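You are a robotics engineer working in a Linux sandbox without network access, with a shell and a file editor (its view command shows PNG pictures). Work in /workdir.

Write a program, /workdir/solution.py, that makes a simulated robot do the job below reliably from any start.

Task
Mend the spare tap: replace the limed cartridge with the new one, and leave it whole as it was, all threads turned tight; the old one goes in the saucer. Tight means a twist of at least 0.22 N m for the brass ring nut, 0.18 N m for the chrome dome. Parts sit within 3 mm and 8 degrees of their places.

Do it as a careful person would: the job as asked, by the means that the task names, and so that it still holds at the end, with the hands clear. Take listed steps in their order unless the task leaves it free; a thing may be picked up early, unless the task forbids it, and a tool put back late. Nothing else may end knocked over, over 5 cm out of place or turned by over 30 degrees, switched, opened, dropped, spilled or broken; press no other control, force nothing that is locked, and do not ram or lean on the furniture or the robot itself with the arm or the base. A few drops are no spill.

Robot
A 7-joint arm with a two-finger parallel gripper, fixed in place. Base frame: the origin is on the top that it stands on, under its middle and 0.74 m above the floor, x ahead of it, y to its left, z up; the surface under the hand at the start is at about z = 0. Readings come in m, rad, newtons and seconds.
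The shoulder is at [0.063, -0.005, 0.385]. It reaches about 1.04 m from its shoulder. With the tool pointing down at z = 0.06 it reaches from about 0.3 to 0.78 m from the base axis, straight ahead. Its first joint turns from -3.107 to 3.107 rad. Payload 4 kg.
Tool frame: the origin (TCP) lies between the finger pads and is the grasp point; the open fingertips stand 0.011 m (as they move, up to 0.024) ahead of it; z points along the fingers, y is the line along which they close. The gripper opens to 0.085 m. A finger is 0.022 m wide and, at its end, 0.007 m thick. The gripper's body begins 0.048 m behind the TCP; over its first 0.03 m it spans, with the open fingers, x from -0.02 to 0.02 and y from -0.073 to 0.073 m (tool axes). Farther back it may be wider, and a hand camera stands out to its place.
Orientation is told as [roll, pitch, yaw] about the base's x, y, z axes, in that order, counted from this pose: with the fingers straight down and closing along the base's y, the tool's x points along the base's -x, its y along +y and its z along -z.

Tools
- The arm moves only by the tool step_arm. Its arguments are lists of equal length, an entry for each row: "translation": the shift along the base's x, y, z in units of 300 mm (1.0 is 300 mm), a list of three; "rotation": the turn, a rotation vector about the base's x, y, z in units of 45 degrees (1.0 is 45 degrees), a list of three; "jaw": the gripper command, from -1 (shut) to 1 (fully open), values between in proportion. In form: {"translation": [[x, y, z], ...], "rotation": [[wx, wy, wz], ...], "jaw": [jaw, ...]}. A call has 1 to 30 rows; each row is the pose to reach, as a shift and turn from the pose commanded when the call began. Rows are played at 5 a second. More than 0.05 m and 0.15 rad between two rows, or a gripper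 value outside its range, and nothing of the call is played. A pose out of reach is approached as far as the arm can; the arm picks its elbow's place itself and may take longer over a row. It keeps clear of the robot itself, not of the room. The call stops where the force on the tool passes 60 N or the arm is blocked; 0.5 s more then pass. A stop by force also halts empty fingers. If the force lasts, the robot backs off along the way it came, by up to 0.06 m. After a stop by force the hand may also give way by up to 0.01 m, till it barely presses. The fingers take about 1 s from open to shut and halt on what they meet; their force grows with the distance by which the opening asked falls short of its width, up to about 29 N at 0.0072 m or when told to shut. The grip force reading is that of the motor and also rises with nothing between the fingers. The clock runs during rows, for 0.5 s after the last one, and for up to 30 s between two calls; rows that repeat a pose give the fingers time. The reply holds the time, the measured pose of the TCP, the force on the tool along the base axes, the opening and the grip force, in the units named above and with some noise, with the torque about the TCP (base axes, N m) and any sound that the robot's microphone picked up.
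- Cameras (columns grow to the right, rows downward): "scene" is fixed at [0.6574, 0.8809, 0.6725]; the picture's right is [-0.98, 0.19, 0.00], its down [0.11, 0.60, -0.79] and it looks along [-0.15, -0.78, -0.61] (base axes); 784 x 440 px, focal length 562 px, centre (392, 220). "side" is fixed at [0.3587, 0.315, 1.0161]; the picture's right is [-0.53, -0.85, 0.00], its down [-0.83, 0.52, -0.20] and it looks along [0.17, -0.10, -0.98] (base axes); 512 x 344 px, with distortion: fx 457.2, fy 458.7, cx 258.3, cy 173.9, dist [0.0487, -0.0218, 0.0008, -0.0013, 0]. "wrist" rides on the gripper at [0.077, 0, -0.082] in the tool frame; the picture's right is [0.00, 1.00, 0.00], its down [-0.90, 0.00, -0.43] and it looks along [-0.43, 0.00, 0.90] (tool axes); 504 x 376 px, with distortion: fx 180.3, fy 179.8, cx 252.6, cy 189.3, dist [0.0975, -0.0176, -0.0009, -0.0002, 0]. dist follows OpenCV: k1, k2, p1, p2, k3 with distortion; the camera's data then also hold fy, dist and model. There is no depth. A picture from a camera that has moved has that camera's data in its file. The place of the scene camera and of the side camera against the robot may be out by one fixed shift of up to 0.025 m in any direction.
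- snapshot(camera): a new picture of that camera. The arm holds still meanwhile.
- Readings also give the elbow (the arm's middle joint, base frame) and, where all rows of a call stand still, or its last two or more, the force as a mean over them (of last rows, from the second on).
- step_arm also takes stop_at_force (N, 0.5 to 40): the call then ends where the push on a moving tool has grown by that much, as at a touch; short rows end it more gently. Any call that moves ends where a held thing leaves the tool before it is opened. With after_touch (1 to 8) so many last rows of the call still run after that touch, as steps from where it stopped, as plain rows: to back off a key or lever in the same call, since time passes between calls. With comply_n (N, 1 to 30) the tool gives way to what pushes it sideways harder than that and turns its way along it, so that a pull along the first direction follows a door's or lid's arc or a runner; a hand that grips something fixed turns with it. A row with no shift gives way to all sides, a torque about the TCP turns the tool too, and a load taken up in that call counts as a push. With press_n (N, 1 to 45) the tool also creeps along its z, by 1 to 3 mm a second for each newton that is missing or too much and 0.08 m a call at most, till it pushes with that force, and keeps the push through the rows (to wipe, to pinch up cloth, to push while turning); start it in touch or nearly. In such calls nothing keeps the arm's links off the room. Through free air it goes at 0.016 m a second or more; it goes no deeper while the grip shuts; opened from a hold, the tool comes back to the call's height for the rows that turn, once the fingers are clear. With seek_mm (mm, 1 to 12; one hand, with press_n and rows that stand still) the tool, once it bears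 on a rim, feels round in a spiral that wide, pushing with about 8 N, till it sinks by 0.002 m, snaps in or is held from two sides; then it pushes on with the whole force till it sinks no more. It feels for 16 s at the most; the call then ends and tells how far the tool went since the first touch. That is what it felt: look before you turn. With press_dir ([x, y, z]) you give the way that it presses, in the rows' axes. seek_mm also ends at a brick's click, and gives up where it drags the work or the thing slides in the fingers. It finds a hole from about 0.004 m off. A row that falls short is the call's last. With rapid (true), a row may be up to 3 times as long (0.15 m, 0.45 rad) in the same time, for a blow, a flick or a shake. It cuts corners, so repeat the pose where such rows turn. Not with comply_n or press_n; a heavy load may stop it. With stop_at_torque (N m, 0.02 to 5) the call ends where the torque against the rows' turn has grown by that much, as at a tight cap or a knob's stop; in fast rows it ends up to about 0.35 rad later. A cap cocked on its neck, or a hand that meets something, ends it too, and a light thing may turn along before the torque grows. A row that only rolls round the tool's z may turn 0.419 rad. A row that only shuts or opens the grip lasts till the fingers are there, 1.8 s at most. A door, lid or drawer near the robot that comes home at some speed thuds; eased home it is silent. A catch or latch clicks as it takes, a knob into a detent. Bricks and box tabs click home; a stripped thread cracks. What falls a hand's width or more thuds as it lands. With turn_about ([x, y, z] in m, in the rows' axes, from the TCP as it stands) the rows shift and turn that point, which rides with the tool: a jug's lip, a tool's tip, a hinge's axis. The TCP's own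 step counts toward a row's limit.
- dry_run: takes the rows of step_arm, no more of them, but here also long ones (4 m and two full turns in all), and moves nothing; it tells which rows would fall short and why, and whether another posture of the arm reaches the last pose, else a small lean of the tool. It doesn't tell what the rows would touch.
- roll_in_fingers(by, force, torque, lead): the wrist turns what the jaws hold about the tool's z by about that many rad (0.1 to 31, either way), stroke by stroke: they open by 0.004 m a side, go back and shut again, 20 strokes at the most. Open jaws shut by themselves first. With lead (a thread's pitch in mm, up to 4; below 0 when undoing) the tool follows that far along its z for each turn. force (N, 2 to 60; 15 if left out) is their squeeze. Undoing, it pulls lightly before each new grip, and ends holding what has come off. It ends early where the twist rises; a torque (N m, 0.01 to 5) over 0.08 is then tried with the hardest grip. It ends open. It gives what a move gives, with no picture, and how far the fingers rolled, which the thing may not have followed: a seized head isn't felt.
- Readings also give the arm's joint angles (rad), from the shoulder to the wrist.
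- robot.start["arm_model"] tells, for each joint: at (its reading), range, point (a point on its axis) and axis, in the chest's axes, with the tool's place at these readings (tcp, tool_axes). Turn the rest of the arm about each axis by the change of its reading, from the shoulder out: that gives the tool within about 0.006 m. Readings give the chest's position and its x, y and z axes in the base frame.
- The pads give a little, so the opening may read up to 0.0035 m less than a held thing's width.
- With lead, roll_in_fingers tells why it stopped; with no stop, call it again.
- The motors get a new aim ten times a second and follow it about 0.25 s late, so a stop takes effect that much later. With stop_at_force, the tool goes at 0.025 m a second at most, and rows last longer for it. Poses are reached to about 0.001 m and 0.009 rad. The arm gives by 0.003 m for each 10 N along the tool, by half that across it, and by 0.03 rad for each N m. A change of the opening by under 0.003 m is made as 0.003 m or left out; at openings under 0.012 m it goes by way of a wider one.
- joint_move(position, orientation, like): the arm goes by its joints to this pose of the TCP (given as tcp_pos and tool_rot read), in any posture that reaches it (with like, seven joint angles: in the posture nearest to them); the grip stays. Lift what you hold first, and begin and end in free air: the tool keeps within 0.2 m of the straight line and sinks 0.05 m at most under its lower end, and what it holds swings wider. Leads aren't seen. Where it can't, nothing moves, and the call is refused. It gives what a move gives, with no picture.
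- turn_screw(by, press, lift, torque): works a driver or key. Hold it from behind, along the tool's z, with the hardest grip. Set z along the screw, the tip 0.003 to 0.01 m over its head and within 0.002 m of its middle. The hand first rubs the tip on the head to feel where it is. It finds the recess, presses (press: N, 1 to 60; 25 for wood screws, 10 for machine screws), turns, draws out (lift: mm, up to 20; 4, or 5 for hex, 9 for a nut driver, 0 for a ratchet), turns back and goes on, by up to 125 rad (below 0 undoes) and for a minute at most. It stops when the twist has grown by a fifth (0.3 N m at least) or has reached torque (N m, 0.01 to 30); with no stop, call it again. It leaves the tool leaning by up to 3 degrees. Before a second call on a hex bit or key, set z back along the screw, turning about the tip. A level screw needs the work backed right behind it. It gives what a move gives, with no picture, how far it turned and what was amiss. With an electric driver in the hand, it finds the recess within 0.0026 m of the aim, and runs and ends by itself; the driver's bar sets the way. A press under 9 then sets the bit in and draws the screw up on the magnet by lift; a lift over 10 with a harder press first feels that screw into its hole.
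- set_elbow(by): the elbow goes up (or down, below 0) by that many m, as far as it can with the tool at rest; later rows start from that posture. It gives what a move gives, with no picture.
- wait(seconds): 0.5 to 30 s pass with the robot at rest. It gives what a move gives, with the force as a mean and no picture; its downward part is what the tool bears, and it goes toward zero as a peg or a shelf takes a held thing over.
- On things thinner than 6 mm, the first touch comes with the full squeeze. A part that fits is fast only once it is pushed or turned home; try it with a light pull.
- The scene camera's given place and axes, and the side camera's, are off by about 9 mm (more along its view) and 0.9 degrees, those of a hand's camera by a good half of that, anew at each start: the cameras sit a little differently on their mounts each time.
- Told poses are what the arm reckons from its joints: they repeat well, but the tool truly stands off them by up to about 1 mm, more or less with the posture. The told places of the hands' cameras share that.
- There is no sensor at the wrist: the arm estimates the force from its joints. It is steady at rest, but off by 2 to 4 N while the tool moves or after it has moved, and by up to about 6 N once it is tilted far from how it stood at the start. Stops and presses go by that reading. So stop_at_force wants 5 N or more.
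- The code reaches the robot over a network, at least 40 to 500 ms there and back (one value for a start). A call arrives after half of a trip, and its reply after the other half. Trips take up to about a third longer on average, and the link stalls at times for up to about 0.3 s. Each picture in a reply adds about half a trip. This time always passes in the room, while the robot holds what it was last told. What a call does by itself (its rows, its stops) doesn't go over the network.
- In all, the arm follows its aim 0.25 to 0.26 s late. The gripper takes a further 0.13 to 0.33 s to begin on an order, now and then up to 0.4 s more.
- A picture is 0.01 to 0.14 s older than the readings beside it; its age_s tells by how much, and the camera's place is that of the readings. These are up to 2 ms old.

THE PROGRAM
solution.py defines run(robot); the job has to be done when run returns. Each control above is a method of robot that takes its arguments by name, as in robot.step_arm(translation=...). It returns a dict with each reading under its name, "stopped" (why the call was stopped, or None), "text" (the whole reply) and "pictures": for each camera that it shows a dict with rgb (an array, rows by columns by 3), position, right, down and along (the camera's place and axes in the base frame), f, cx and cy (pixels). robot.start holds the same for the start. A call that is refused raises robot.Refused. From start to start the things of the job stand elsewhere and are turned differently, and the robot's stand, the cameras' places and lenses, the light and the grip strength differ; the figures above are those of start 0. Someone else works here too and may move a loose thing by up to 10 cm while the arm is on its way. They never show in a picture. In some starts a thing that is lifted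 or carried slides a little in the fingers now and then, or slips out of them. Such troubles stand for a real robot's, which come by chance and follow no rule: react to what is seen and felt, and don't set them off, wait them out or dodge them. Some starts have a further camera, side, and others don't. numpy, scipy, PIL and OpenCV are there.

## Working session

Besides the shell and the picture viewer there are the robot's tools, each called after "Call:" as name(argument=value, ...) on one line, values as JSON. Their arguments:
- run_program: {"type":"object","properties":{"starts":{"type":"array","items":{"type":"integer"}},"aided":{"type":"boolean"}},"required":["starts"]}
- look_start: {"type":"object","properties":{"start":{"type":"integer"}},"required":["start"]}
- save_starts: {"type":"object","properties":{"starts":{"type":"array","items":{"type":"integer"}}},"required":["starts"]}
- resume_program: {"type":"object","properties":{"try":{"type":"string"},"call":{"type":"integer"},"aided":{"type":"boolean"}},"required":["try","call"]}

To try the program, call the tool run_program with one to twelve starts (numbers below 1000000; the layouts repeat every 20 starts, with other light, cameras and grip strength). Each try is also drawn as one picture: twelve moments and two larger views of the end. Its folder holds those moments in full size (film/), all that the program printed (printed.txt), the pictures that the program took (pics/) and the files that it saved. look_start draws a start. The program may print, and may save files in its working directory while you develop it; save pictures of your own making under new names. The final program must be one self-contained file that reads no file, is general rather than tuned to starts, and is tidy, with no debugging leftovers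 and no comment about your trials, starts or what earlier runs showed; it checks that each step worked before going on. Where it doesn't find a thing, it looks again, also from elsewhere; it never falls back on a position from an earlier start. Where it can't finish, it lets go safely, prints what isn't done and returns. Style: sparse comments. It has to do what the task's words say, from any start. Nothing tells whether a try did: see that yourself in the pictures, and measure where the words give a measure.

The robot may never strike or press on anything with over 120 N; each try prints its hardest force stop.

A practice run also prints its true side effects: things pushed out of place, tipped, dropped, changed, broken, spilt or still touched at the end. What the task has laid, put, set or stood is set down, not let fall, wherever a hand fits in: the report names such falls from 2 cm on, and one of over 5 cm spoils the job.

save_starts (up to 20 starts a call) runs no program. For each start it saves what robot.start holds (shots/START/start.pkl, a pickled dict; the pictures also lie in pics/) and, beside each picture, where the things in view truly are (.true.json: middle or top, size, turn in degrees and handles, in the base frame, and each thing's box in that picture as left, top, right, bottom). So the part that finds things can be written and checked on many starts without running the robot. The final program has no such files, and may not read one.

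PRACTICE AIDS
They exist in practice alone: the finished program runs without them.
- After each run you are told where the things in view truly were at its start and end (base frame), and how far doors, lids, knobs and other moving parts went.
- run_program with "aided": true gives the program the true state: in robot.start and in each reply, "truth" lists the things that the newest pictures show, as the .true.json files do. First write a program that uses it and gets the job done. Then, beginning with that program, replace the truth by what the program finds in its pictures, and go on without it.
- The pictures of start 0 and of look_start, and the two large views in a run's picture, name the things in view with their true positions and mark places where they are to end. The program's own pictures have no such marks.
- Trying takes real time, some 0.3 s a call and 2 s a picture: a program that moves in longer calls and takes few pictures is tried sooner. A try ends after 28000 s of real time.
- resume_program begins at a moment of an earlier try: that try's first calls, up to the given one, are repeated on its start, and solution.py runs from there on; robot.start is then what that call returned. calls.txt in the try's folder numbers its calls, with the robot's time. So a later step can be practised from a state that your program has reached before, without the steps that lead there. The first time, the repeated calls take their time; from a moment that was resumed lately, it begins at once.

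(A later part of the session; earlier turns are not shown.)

View /tmp/a.png

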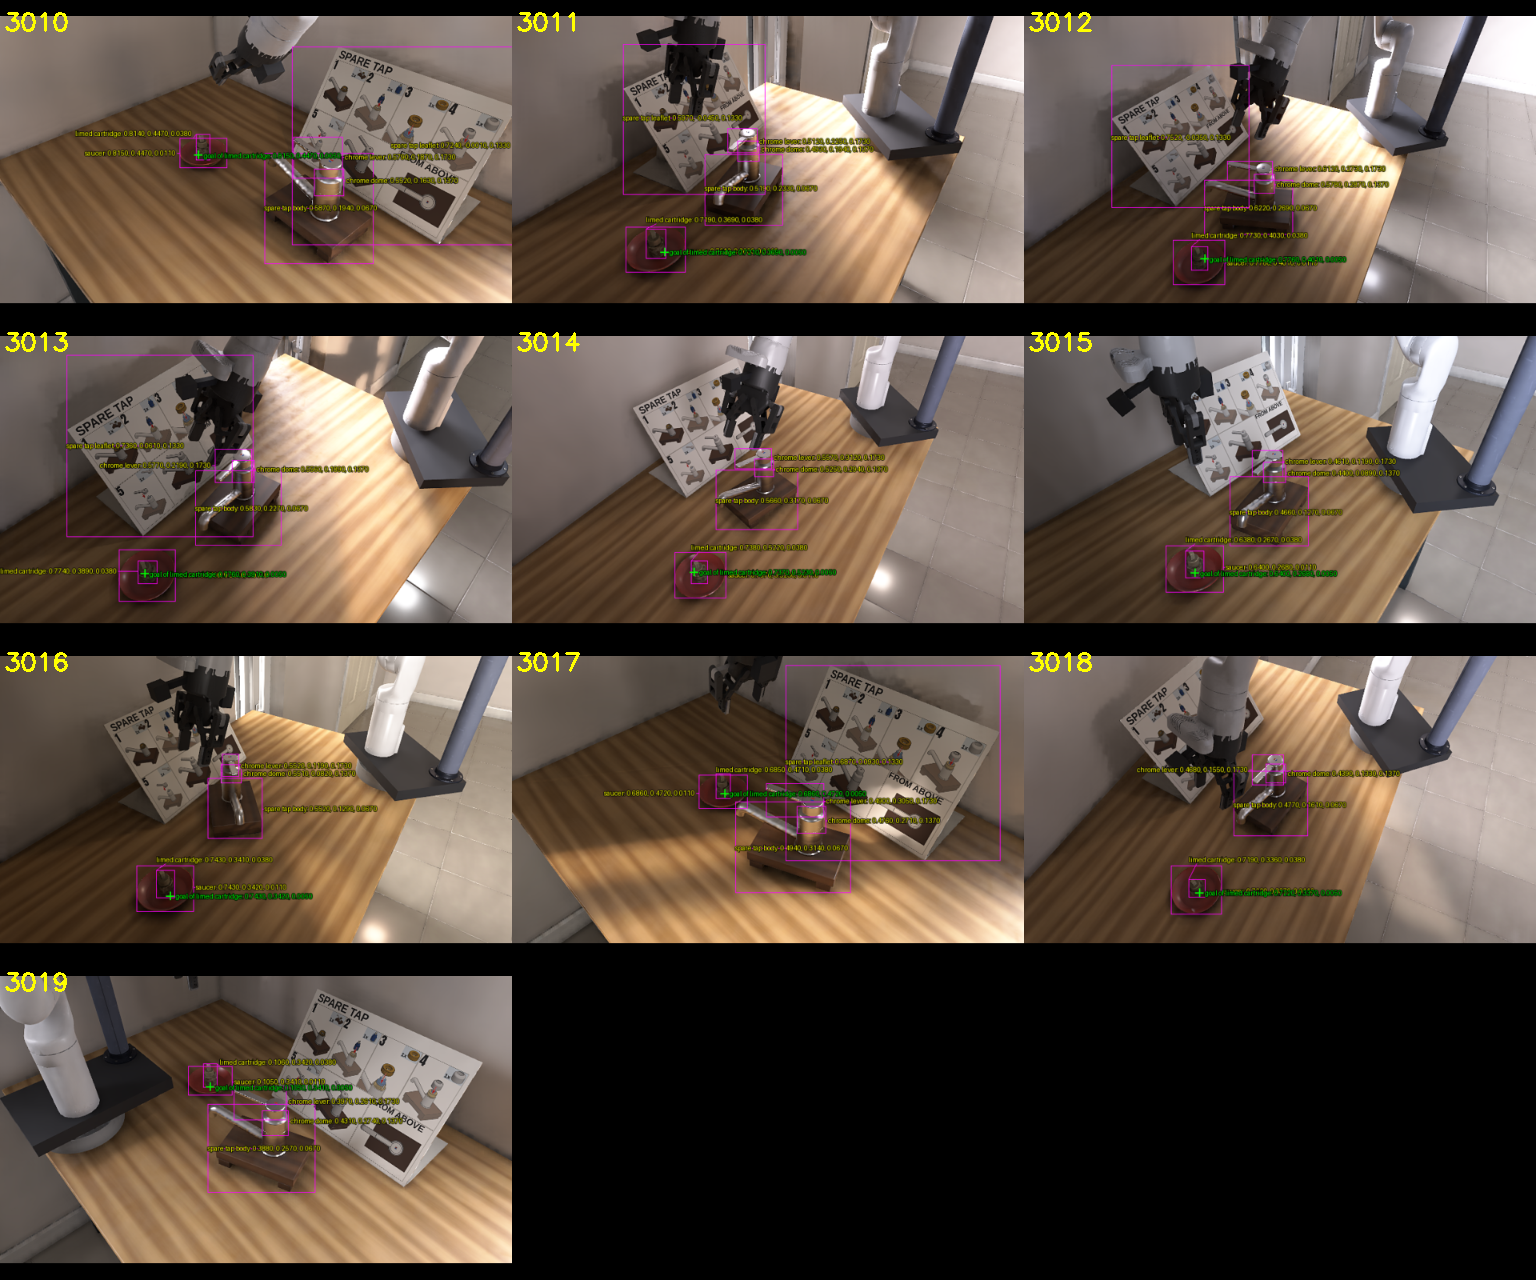

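Call:
run_program(starts=[3020,3021,3022,3023,3024,3025,3026,3027,3028,3029], aided=false)

```text
start 3020: the program ran to its end; ended at 973 s after 410 calls; force stops 0; side effects: none; picture: runs/075_start3020/film.png
truly, at the start (base frame, m): spare tap body middle [0.511, 0.238, 0.067], turned -106.0 degrees; new cartridge middle [0.401, 0.024, 0.033], turned -150.0 degrees; chrome dome middle [0.498, 0.193, 0.137], turned -106.0 degrees; chrome lever middle [0.508, 0.228, 0.173], turned -106.0 degrees; scrap top [0.772, 0.331, 0.005], turned -108.0 degrees; spare tap leaflet middle [0.585, -0.141, 0.133], turned -146.0 degrees
truly, at the end (base frame, m): spare tap body middle [0.511, 0.238, 0.067], turned -106.0 degrees; new cartridge middle [0.498, 0.192, 0.139], turned -106.0 degrees; chrome dome middle [0.498, 0.193, 0.137], turned -116.0 degrees; chrome lever middle [0.508, 0.228, 0.173], turned -106.0 degrees; limed cartridge middle [0.774, 0.331, 0.038], turned -65.0 degrees; scrap top [0.772, 0.331, 0.005], turned -108.0 degrees; saucer middle [0.772, 0.331, 0.011], turned -108.0 degrees
Done.

start 3021: the program ran to its end; ended at 1133 s after 472 calls; force stops 0; side effects: none; picture: runs/075_start3021/film.png
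truly, at the start (base frame, m): spare tap body middle [0.468, -0.118, 0.067], turned 149.0 degrees; new cartridge middle [0.21, -0.195, 0.033], turned 170.0 degrees; chrome dome middle [0.428, -0.094, 0.137], turned 149.0 degrees; chrome lever middle [0.459, -0.113, 0.173], turned 149.0 degrees; scrap top [0.738, -0.199, 0.005], turned 170.0 degrees; spare tap leaflet middle [0.262, -0.4, 0.133], turned -175.0 degrees
truly, at the end (base frame, m): spare tap body middle [0.468, -0.118, 0.067], turned 149.0 degrees; new cartridge middle [0.426, -0.094, 0.139], turned 150.0 degrees; chrome dome middle [0.427, -0.094, 0.137], turned 160.0 degrees; chrome lever middle [0.459, -0.113, 0.173], turned 149.0 degrees; limed cartridge middle [0.736, -0.198, 0.038], turned 164.0 degrees; scrap top [0.738, -0.199, 0.005], turned 170.0 degrees; saucer middle [0.738, -0.199, 0.011], turned 170.0 degrees
Done.

start 3022: the program ran to its end; ended at 1152 s after 471 calls; force stops 0; side effects: none; picture: runs/075_start3022/film.png
truly, at the start (base frame, m): spare tap body middle [0.61, 0.098, 0.067], turned -137.0 degrees; new cartridge middle [0.432, 0.038, 0.033], turned -129.0 degrees; chrome dome middle [0.576, 0.066, 0.137], turned -137.0 degrees; chrome lever middle [0.602, 0.091, 0.173], turned -137.0 degrees; scrap top [0.809, 0.334, 0.005], turned -114.0 degrees; spare tap leaflet middle [0.634, -0.165, 0.133], turned -134.0 degrees
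truly, at the end (base frame, m): spare tap body middle [0.61, 0.098, 0.067], turned -137.0 degrees; new cartridge middle [0.575, 0.066, 0.139], turned -137.0 degrees; chrome dome middle [0.576, 0.066, 0.137], turned -113.0 degrees; chrome lever middle [0.603, 0.091, 0.173], turned -137.0 degrees; limed cartridge middle [0.81, 0.334, 0.038], turned -156.0 degrees; scrap top [0.809, 0.334, 0.005], turned -114.0 degrees; saucer middle [0.809, 0.334, 0.011], turned -114.0 degrees
Done.

start 3023: the program ran to its end; ended at 1148 s after 477 calls; force stops 0; side effects: none; picture: runs/075_start3023/film.png
truly, at the start (base frame, m): spare tap body middle [0.554, 0.108, 0.067], turned -104.0 degrees; new cartridge middle [0.358, -0.034, 0.033], turned -140.0 degrees; chrome dome middle [0.543, 0.063, 0.137], turned -104.0 degrees; chrome lever middle [0.551, 0.098, 0.173], turned -104.0 degrees; scrap top [0.737, 0.27, 0.005], turned -133.0 degrees; spare tap leaflet middle [0.561, -0.225, 0.133], turned -136.0 degrees
truly, at the end (base frame, m): spare tap body middle [0.553, 0.108, 0.067], turned -104.0 degrees; new cartridge middle [0.542, 0.062, 0.139], turned -103.0 degrees; chrome dome middle [0.542, 0.063, 0.137], turned -49.0 degrees; chrome lever middle [0.551, 0.098, 0.173], turned -103.0 degrees; limed cartridge middle [0.737, 0.269, 0.038], turned -68.0 degrees; scrap top [0.737, 0.27, 0.005], turned -133.0 degrees; saucer middle [0.737, 0.27, 0.011], turned -133.0 degrees
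Done.

start 3024: the program ran to its end; ended at 945 s after 407 calls; force stops 0; side effects: none; picture: runs/075_start3024/film.png
truly, at the start (base frame, m): spare tap body middle [0.526, 0.313, 0.067], turned -101.0 degrees; new cartridge middle [0.356, 0.178, 0.033], turned -155.0 degrees; chrome dome middle [0.517, 0.267, 0.137], turned -101.0 degrees; chrome lever middle [0.524, 0.303, 0.173], turned -101.0 degrees; scrap top [0.719, 0.452, 0.005], turned -137.0 degrees; spare tap leaflet middle [0.635, 0.051, 0.133], turned -132.0 degrees
truly, at the end (base frame, m): spare tap body middle [0.526, 0.313, 0.067], turned -101.0 degrees; new cartridge middle [0.517, 0.265, 0.139], turned -101.0 degrees; chrome dome middle [0.517, 0.267, 0.137], turned -75.0 degrees; chrome lever middle [0.524, 0.303, 0.173], turned -100.0 degrees; limed cartridge middle [0.718, 0.45, 0.038], turned -56.0 degrees; scrap top [0.719, 0.452, 0.005], turned -137.0 degrees; saucer middle [0.719, 0.452, 0.011], turned -137.0 degrees; spare tap leaflet middle [0.635, 0.051, 0.133], turned -132.0 degrees
Done.

start 3025: the program ran to its end; ended at 963 s after 426 calls; force stops 0; side effects: none; picture: runs/075_start3025/film.png
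truly, at the start (base frame, m): spare tap body middle [0.05, 0.497, 0.067], turned -113.0 degrees; new cartridge middle [0.131, 0.251, 0.033], turned -73.0 degrees; chrome dome middle [0.032, 0.454, 0.137], turned -113.0 degrees; chrome lever middle [0.046, 0.488, 0.173], turned -113.0 degrees; scrap top [0.139, 0.793, 0.005], turned -55.0 degrees; spare tap leaflet middle [0.334, 0.27, 0.133], turned -93.0 degrees
truly, at the end (base frame, m): spare tap body middle [0.05, 0.497, 0.067], turned -113.0 degrees; new cartridge middle [0.031, 0.454, 0.139], turned -113.0 degrees; chrome dome middle [0.032, 0.454, 0.137], turned -77.0 degrees; chrome lever middle [0.046, 0.488, 0.173], turned -113.0 degrees; limed cartridge middle [0.138, 0.79, 0.038], turned -95.0 degrees; scrap top [0.139, 0.793, 0.005], turned -55.0 degrees; saucer middle [0.139, 0.793, 0.011], turned -55.0 degrees
Done.

start 3026: the program ran to its end; ended at 1720 s after 623 calls; force stops 0; side effects: none; picture: runs/075_start3026/film.png
truly, at the start (base frame, m): spare tap body middle [0.539, 0.192, 0.067], turned -124.0 degrees; new cartridge middle [0.365, 0.114, 0.033], turned -148.0 degrees; chrome dome middle [0.513, 0.153, 0.137], turned -124.0 degrees; chrome lever middle [0.533, 0.183, 0.173], turned -124.0 degrees; scrap top [0.693, 0.41, 0.005], turned -141.0 degrees
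truly, at the end (base frame, m): spare tap body middle [0.539, 0.192, 0.067], turned -124.0 degrees; new cartridge middle [0.512, 0.152, 0.139], turned -124.0 degrees; chrome dome middle [0.513, 0.153, 0.137], turned -93.0 degrees; chrome lever middle [0.533, 0.183, 0.173], turned -124.0 degrees; limed cartridge middle [0.693, 0.41, 0.038], turned -147.0 degrees; scrap top [0.693, 0.41, 0.005], turned -141.0 degrees; saucer middle [0.693, 0.41, 0.011], turned -141.0 degrees
fit the nut: the fingers did not find the nut
fit the nut: the move was stopped (left the tool)
Done.

start 3027: the program ran to its end; ended at 1173 s after 498 calls; force stops 0; side effects: none; picture: runs/075_start3027/film.png
truly, at the start (base frame, m): spare tap body middle [0.494, 0.279, 0.067], turned -122.0 degrees; new cartridge middle [0.389, 0.064, 0.033], turned -137.0 degrees; chrome dome middle [0.47, 0.239, 0.137], turned -122.0 degrees; chrome lever middle [0.489, 0.27, 0.173], turned -122.0 degrees; scrap top [0.774, 0.367, 0.005], turned -159.0 degrees
truly, at the end (base frame, m): spare tap body middle [0.494, 0.278, 0.067], turned -121.0 degrees; new cartridge middle [0.469, 0.237, 0.139], turned -121.0 degrees; chrome dome middle [0.469, 0.238, 0.137], turned -95.0 degrees; chrome lever middle [0.489, 0.269, 0.173], turned -122.0 degrees; limed cartridge middle [0.774, 0.366, 0.038], turned -153.0 degrees; scrap top [0.774, 0.367, 0.005], turned -159.0 degrees; saucer middle [0.774, 0.367, 0.011], turned -159.0 degrees; spare tap leaflet middle [0.569, -0.067, 0.133], turned -129.0 degrees
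Done.

start 3028: the program ran to its end; ended at 942 s after 430 calls; force stops 0; side effects: none; picture: runs/075_start3028/film.png
truly, at the start (base frame, m): spare tap body middle [0.536, 0.298, 0.067], turned -171.0 degrees; new cartridge middle [0.432, 0.084, 0.033], turned -134.0 degrees; chrome dome middle [0.49, 0.291, 0.137], turned -171.0 degrees; chrome lever middle [0.526, 0.296, 0.173], turned -171.0 degrees; scrap top [0.818, 0.402, 0.005], turned -160.0 degrees; spare tap leaflet middle [0.713, 0.025, 0.133], turned -126.0 degrees
truly, at the end (base frame, m): spare tap body middle [0.536, 0.298, 0.067], turned -171.0 degrees; new cartridge middle [0.489, 0.291, 0.139], turned -172.0 degrees; chrome dome middle [0.49, 0.291, 0.137], turned -90.0 degrees; chrome lever middle [0.526, 0.297, 0.173], turned -171.0 degrees; limed cartridge middle [0.815, 0.402, 0.038], turned -152.0 degrees; scrap top [0.818, 0.402, 0.005], turned -160.0 degrees; saucer middle [0.818, 0.402, 0.011], turned -160.0 degrees; spare tap leaflet middle [0.713, 0.025, 0.133], turned -126.0 degrees
Done.

start 3029: the program ran to its end; ended at 965 s after 433 calls; force stops 0; side effects: none; picture: runs/075_start3029/film.png
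truly, at the start (base frame, m): spare tap body middle [0.524, 0.342, 0.067], turned -157.0 degrees; new cartridge middle [0.393, 0.127, 0.033], turned -119.0 degrees; chrome dome middle [0.481, 0.324, 0.137], turned -157.0 degrees; chrome lever middle [0.515, 0.338, 0.173], turned -157.0 degrees; scrap top [0.748, 0.484, 0.005], turned -130.0 degrees
truly, at the end (base frame, m): spare tap body middle [0.524, 0.342, 0.067], turned -157.0 degrees; new cartridge middle [0.48, 0.324, 0.139], turned -157.0 degrees; chrome dome middle [0.481, 0.324, 0.137], turned 166.0 degrees; chrome lever middle [0.515, 0.338, 0.173], turned -158.0 degrees; limed cartridge middle [0.747, 0.484, 0.038], turned -146.0 degrees; scrap top [0.748, 0.484, 0.005], turned -130.0 degrees; saucer middle [0.748, 0.484, 0.011], turned -130.0 degrees
Done.
```

Call:
run_program(starts=[3030,3031,3032,3033,3034,3035,3036,3037,3038,3039], aided=false)

```text
start 3030: the program ran to its end; ended at 1022 s after 445 calls; force stops 0; side effects: none; picture: runs/076_start3030/film.png
truly, at the start (base frame, m): spare tap body middle [0.588, 0.194, 0.067], turned -139.0 degrees; new cartridge middle [0.432, 0.098, 0.033], turned -145.0 degrees; chrome dome middle [0.553, 0.164, 0.137], turned -139.0 degrees; chrome lever middle [0.58, 0.187, 0.173], turned -139.0 degrees; scrap top [0.815, 0.447, 0.005], turned -146.0 degrees; spare tap leaflet middle [0.724, -0.001, 0.133], turned -139.0 degrees
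truly, at the end (base frame, m): spare tap body middle [0.588, 0.194, 0.067], turned -139.0 degrees; new cartridge middle [0.552, 0.163, 0.139], turned -139.0 degrees; chrome dome middle [0.553, 0.163, 0.137], turned -59.0 degrees; chrome lever middle [0.58, 0.187, 0.173], turned -139.0 degrees; limed cartridge middle [0.811, 0.447, 0.038], turned -149.0 degrees; scrap top [0.815, 0.447, 0.005], turned -146.0 degrees; saucer middle [0.815, 0.447, 0.011], turned -146.0 degrees; spare tap leaflet middle [0.724, -0.001, 0.133], turned -139.0 degrees
Done.

start 3031: the program ran to its end; ended at 1095 s after 455 calls; force stops 0; side effects: none; picture: runs/076_start3031/film.png
truly, at the start (base frame, m): spare tap body middle [0.519, 0.234, 0.067], turned -123.0 degrees; new cartridge middle [0.357, 0.097, 0.033], turned -123.0 degrees; chrome dome middle [0.493, 0.194, 0.137], turned -123.0 degrees; chrome lever middle [0.513, 0.225, 0.173], turned -123.0 degrees; scrap top [0.721, 0.37, 0.005], turned -153.0 degrees
truly, at the end (base frame, m): spare tap body middle [0.519, 0.234, 0.067], turned -123.0 degrees; new cartridge middle [0.492, 0.194, 0.139], turned -124.0 degrees; chrome dome middle [0.493, 0.194, 0.137], turned -96.0 degrees; chrome lever middle [0.513, 0.225, 0.173], turned -123.0 degrees; limed cartridge middle [0.718, 0.369, 0.038], turned -151.0 degrees; scrap top [0.721, 0.37, 0.005], turned -153.0 degrees; saucer middle [0.721, 0.37, 0.011], turned -153.0 degrees; spare tap leaflet middle [0.597, -0.045, 0.133], turned -129.0 degrees
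take off the nut: the move was stopped (left the tool)
Done.

start 3032: the program ran to its end; ended at 895 s after 401 calls; force stops 0; side effects: none; picture: runs/076_start3032/film.png
truly, at the start (base frame, m): spare tap body middle [0.622, 0.269, 0.067], turned 158.0 degrees; new cartridge middle [0.455, 0.068, 0.033], turned -134.0 degrees; chrome dome middle [0.579, 0.287, 0.137], turned 158.0 degrees; chrome lever middle [0.612, 0.273, 0.173], turned 158.0 degrees; scrap top [0.776, 0.401, 0.005], turned -140.0 degrees; spare tap leaflet middle [0.752, -0.035, 0.133], turned -133.0 degrees
truly, at the end (base frame, m): spare tap body middle [0.622, 0.269, 0.067], turned 158.0 degrees; new cartridge middle [0.578, 0.287, 0.139], turned 158.0 degrees; chrome dome middle [0.579, 0.287, 0.137], turned 176.0 degrees; chrome lever middle [0.612, 0.273, 0.173], turned 158.0 degrees; limed cartridge middle [0.775, 0.403, 0.038], turned 120.0 degrees; scrap top [0.776, 0.401, 0.005], turned -140.0 degrees; saucer middle [0.776, 0.401, 0.011], turned -140.0 degrees; spare tap leaflet middle [0.752, -0.035, 0.133], turned -133.0 degrees
Done.

start 3033: the program ran to its end; ended at 1783 s after 619 calls; force stops 0; side effects: none; picture: runs/076_start3033/film.png
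truly, at the start (base frame, m): spare tap body middle [0.583, 0.227, 0.067], turned -126.0 degrees; new cartridge middle [0.41, 0.093, 0.033], turned -128.0 degrees; chrome dome middle [0.556, 0.189, 0.137], turned -126.0 degrees; chrome lever middle [0.577, 0.219, 0.173], turned -126.0 degrees; scrap top [0.776, 0.39, 0.005], turned -129.0 degrees
truly, at the end (base frame, m): spare tap body middle [0.583, 0.227, 0.067], turned -126.0 degrees; new cartridge middle [0.555, 0.188, 0.139], turned -126.0 degrees; chrome dome middle [0.556, 0.189, 0.137], turned -93.0 degrees; chrome lever middle [0.577, 0.219, 0.173], turned -126.0 degrees; limed cartridge middle [0.777, 0.39, 0.038], turned -151.0 degrees; scrap top [0.776, 0.39, 0.005], turned -129.0 degrees; spare tap leaflet middle [0.736, 0.06, 0.133], turned -132.0 degrees; saucer middle [0.776, 0.39, 0.011], turned -129.0 degrees
fit the lever: the move was stopped (left the tool)
fit the lever: the move was stopped (left the tool)
Done.

start 3034: the program ran to its end; ended at 877 s after 408 calls; force stops 0; side effects: none; picture: runs/076_start3034/film.png
truly, at the start (base frame, m): spare tap body middle [0.566, 0.317, 0.067], turned -151.0 degrees; new cartridge middle [0.406, 0.143, 0.033], turned -154.0 degrees; chrome dome middle [0.525, 0.294, 0.137], turned -151.0 degrees; chrome lever middle [0.557, 0.311, 0.173], turned -151.0 degrees; scrap top [0.737, 0.523, 0.005], turned -160.0 degrees; spare tap leaflet middle [0.658, 0.031, 0.133], turned -141.0 degrees
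truly, at the end (base frame, m): spare tap body middle [0.566, 0.317, 0.067], turned -151.0 degrees; new cartridge middle [0.524, 0.293, 0.139], turned -151.0 degrees; chrome dome middle [0.525, 0.294, 0.137], turned -123.0 degrees; chrome lever middle [0.557, 0.311, 0.173], turned -151.0 degrees; limed cartridge middle [0.734, 0.521, 0.038], turned -142.0 degrees; scrap top [0.737, 0.523, 0.005], turned -160.0 degrees; saucer middle [0.737, 0.523, 0.011], turned -160.0 degrees
Done.

start 3035: the program ran to its end; ended at 1058 s after 424 calls; force stops 0; side effects: none; picture: runs/076_start3035/film.png
truly, at the start (base frame, m): spare tap body middle [0.467, 0.127, 0.067], turned -124.0 degrees; new cartridge middle [0.354, -0.041, 0.033], turned -131.0 degrees; chrome dome middle [0.44, 0.088, 0.137], turned -124.0 degrees; chrome lever middle [0.461, 0.119, 0.173], turned -124.0 degrees; scrap top [0.64, 0.268, 0.005], turned -146.0 degrees; saucer middle [0.64, 0.268, 0.011], turned -146.0 degrees
truly, at the end (base frame, m): spare tap body middle [0.466, 0.127, 0.067], turned -124.0 degrees; new cartridge middle [0.439, 0.088, 0.139], turned -124.0 degrees; chrome dome middle [0.44, 0.088, 0.137], turned -101.0 degrees; chrome lever middle [0.46, 0.118, 0.173], turned -124.0 degrees; limed cartridge middle [0.639, 0.268, 0.038], turned -155.0 degrees; scrap top [0.64, 0.268, 0.005], turned -146.0 degrees; saucer middle [0.64, 0.268, 0.011], turned -146.0 degrees
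Done.

start 3036: the program ran to its end; ended at 1422 s after 497 calls; force stops 0; side effects: none; picture: runs/076_start3036/film.png
truly, at the start (base frame, m): spare tap body middle [0.552, 0.129, 0.067], turned -91.0 degrees; new cartridge middle [0.409, -0.007, 0.033], turned -119.0 degrees; chrome dome middle [0.552, 0.082, 0.137], turned -91.0 degrees; chrome lever middle [0.552, 0.119, 0.173], turned -91.0 degrees; scrap top [0.743, 0.342, 0.005], turned -134.0 degrees; spare tap leaflet middle [0.672, -0.111, 0.133], turned -134.0 degrees
truly, at the end (base frame, m): spare tap body middle [0.552, 0.129, 0.067], turned -92.0 degrees; new cartridge middle [0.551, 0.081, 0.139], turned -92.0 degrees; chrome dome middle [0.551, 0.082, 0.137], turned 45.0 degrees; chrome lever middle [0.552, 0.119, 0.173], turned -92.0 degrees; limed cartridge middle [0.743, 0.341, 0.038], turned -63.0 degrees; scrap top [0.743, 0.342, 0.005], turned -134.0 degrees; saucer middle [0.743, 0.342, 0.011], turned -134.0 degrees
Done.

start 3037: the program ran to its end; ended at 1019 s after 420 calls; force stops 0; side effects: none; picture: runs/076_start3037/film.png
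truly, at the start (base frame, m): spare tap body middle [0.494, 0.314, 0.067], turned -113.0 degrees; new cartridge middle [0.376, 0.177, 0.033], turned -142.0 degrees; chrome dome middle [0.476, 0.271, 0.137], turned -113.0 degrees; chrome lever middle [0.49, 0.305, 0.173], turned -113.0 degrees; scrap top [0.686, 0.472, 0.005], turned -131.0 degrees; spare tap leaflet middle [0.687, 0.093, 0.133], turned -136.0 degrees
truly, at the end (base frame, m): spare tap body middle [0.494, 0.314, 0.067], turned -113.0 degrees; new cartridge middle [0.476, 0.27, 0.139], turned -113.0 degrees; chrome dome middle [0.476, 0.271, 0.137], turned -89.0 degrees; chrome lever middle [0.491, 0.304, 0.173], turned -113.0 degrees; limed cartridge middle [0.686, 0.472, 0.038], turned -143.0 degrees; scrap top [0.686, 0.472, 0.005], turned -131.0 degrees; saucer middle [0.686, 0.472, 0.011], turned -131.0 degrees; spare tap leaflet middle [0.687, 0.093, 0.133], turned -136.0 degrees
Done.

start 3038: the program ran to its end; ended at 1027 s after 427 calls; force stops 0; side effects: none; picture: runs/076_start3038/film.png
truly, at the start (base frame, m): spare tap body middle [0.479, 0.161, 0.067], turned -143.0 degrees; new cartridge middle [0.376, -0.02, 0.033], turned -127.0 degrees; chrome dome middle [0.441, 0.134, 0.137], turned -143.0 degrees; chrome lever middle [0.471, 0.155, 0.173], turned -143.0 degrees; scrap top [0.722, 0.337, 0.005], turned -161.0 degrees
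truly, at the end (base frame, m): spare tap body middle [0.479, 0.161, 0.067], turned -144.0 degrees; new cartridge middle [0.44, 0.133, 0.139], turned -145.0 degrees; chrome dome middle [0.441, 0.134, 0.137], turned -94.0 degrees; chrome lever middle [0.47, 0.155, 0.173], turned -144.0 degrees; limed cartridge middle [0.72, 0.335, 0.038], turned -153.0 degrees; scrap top [0.722, 0.337, 0.005], turned -161.0 degrees; saucer middle [0.722, 0.337, 0.011], turned -161.0 degrees
Done.

start 3039: the program ran to its end; ended at 937 s after 416 calls; force stops 0; side effects: none; picture: runs/076_start3039/film.png
truly, at the start (base frame, m): spare tap body middle [0.388, 0.257, 0.067], turned 21.0 degrees; new cartridge middle [0.645, 0.297, 0.033], turned 7.0 degrees; chrome dome middle [0.431, 0.274, 0.137], turned 21.0 degrees; chrome lever middle [0.397, 0.261, 0.173], turned 21.0 degrees; scrap top [0.105, 0.341, 0.005], turned 27.0 degrees
truly, at the end (base frame, m): spare tap body middle [0.388, 0.258, 0.067], turned 21.0 degrees; new cartridge middle [0.433, 0.275, 0.139], turned 22.0 degrees; chrome dome middle [0.432, 0.274, 0.137], turned 114.0 degrees; chrome lever middle [0.398, 0.261, 0.173], turned 21.0 degrees; limed cartridge middle [0.105, 0.342, 0.038], turned 82.0 degrees; scrap top [0.105, 0.341, 0.005], turned 27.0 degrees; saucer middle [0.105, 0.341, 0.011], turned 27.0 degrees
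Done.
```

```bash
cd /workdir && md5sum solution.py dev/final_v12.py; grep -n "open(\|truth\|pickle\|imwrite\|\.load\|^import\|^from\|print(" solution.py; echo; grep -n "#" solution.py; python3 - <<'EOF'
import glob,cv2,numpy as np
ims=[]
for d in sorted(glob.glob('/workdir/runs/07[56]_start*')):
    im=cv2.imread(d+'/film.png')
    im=cv2.resize(im[620:980,:640],(400,225)); cv2.putText(im,d[-4:],(4,22),0,.7,(0,255,255),2); ims.append(im)
cv2.imwrite('/tmp/a.png',np.vstack([np.hstack(ims[i:i+4]) for i in range(0,len(ims),4)]))
EOF
```

```text
c169fa2cb7a755bf138fb724a201215a  solution.py
c169fa2cb7a755bf138fb724a201215a  dev/final_v12.py
2:import itertools
3:from contextlib import suppress
4:from typing import NamedTuple
6:import cv2
7:import numpy as np
8:from scipy.optimize import least_squares
9:from scipy.spatial.transform import Rotation
1645:                print(f'{name}: {trouble}')
1661:            print('Not done:', '; '.join(name for name, *_ in plan))
1665:            print('Done.')

724:        # Wide turns are made upright, and wide leans in the arm's own plane.
1347:            # Either the place is taken, or the part hangs askew and will touch as early elsewhere.
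```

View /tmp/a.png

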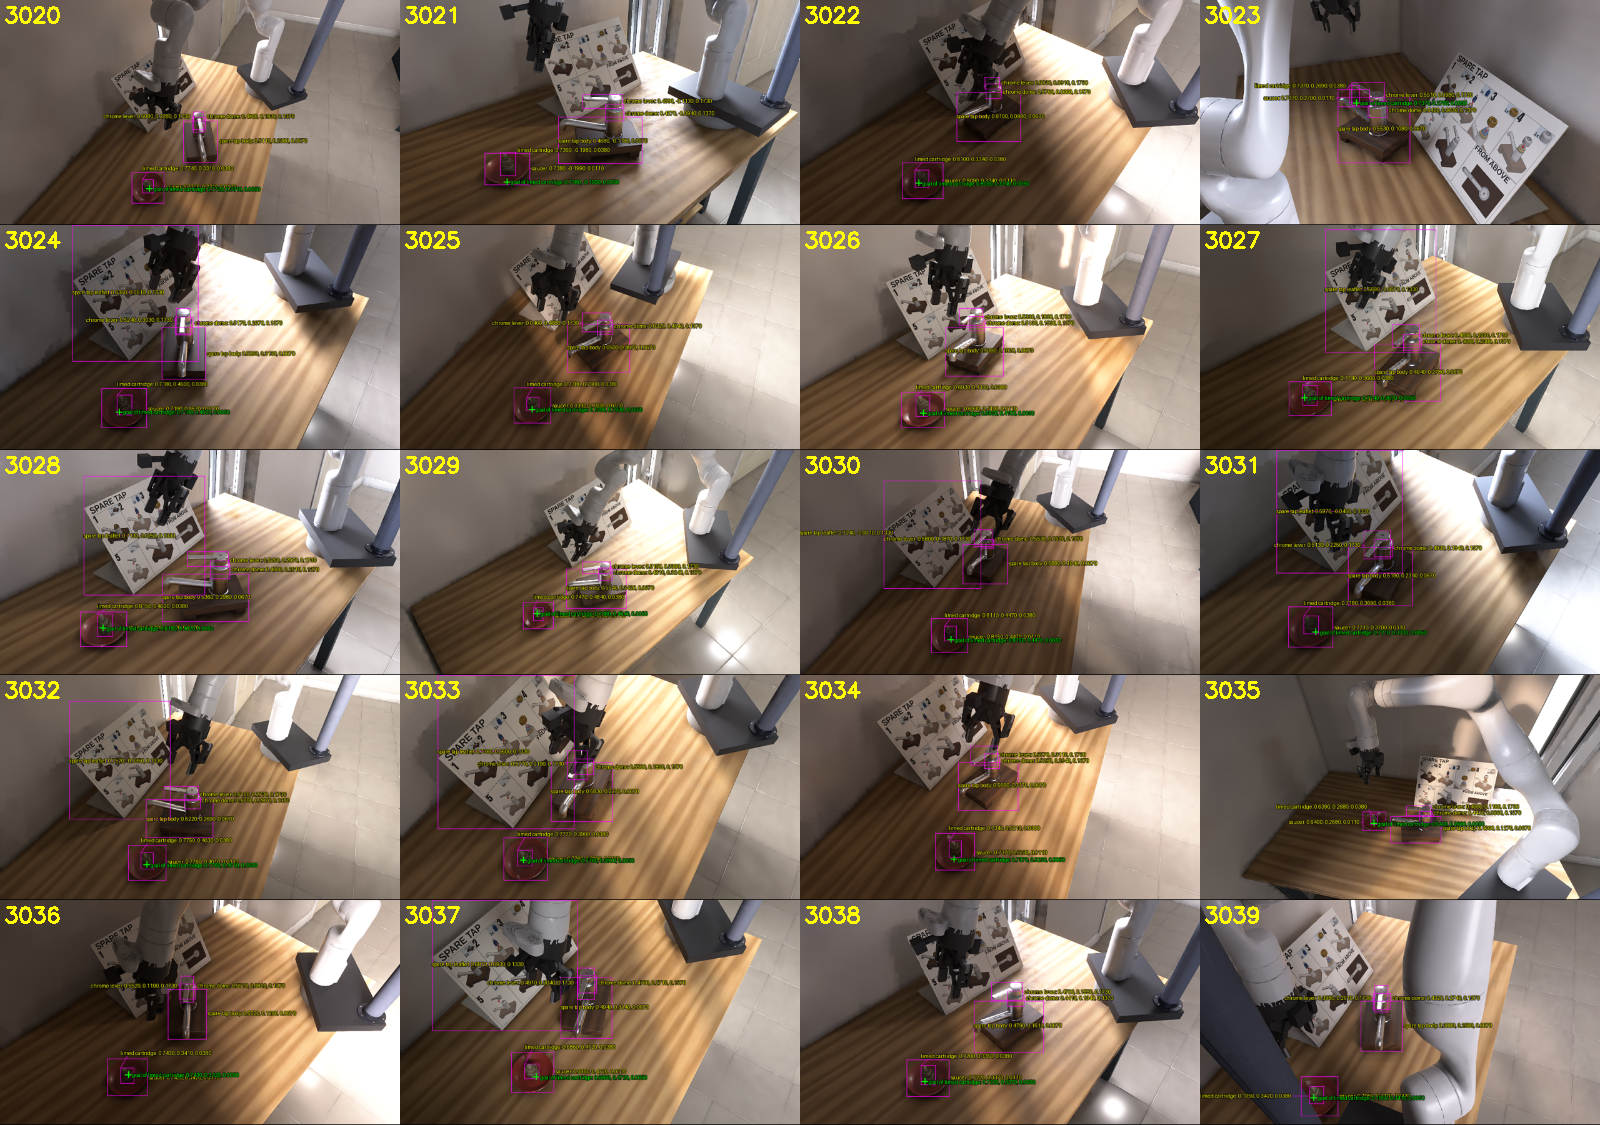

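```bash
cd /workdir && md5sum solution.py dev/final_v12.py && python3 -m py_compile solution.py && echo compiled && grep -nE "open\(|truth|pickle|imwrite|np\.load|\.save\(" solution.py; wc -l solution.py
```

```text
c169fa2cb7a755bf138fb724a201215a  solution.py
c169fa2cb7a755bf138fb724a201215a  dev/final_v12.py
compiled
1669 solution.py
```

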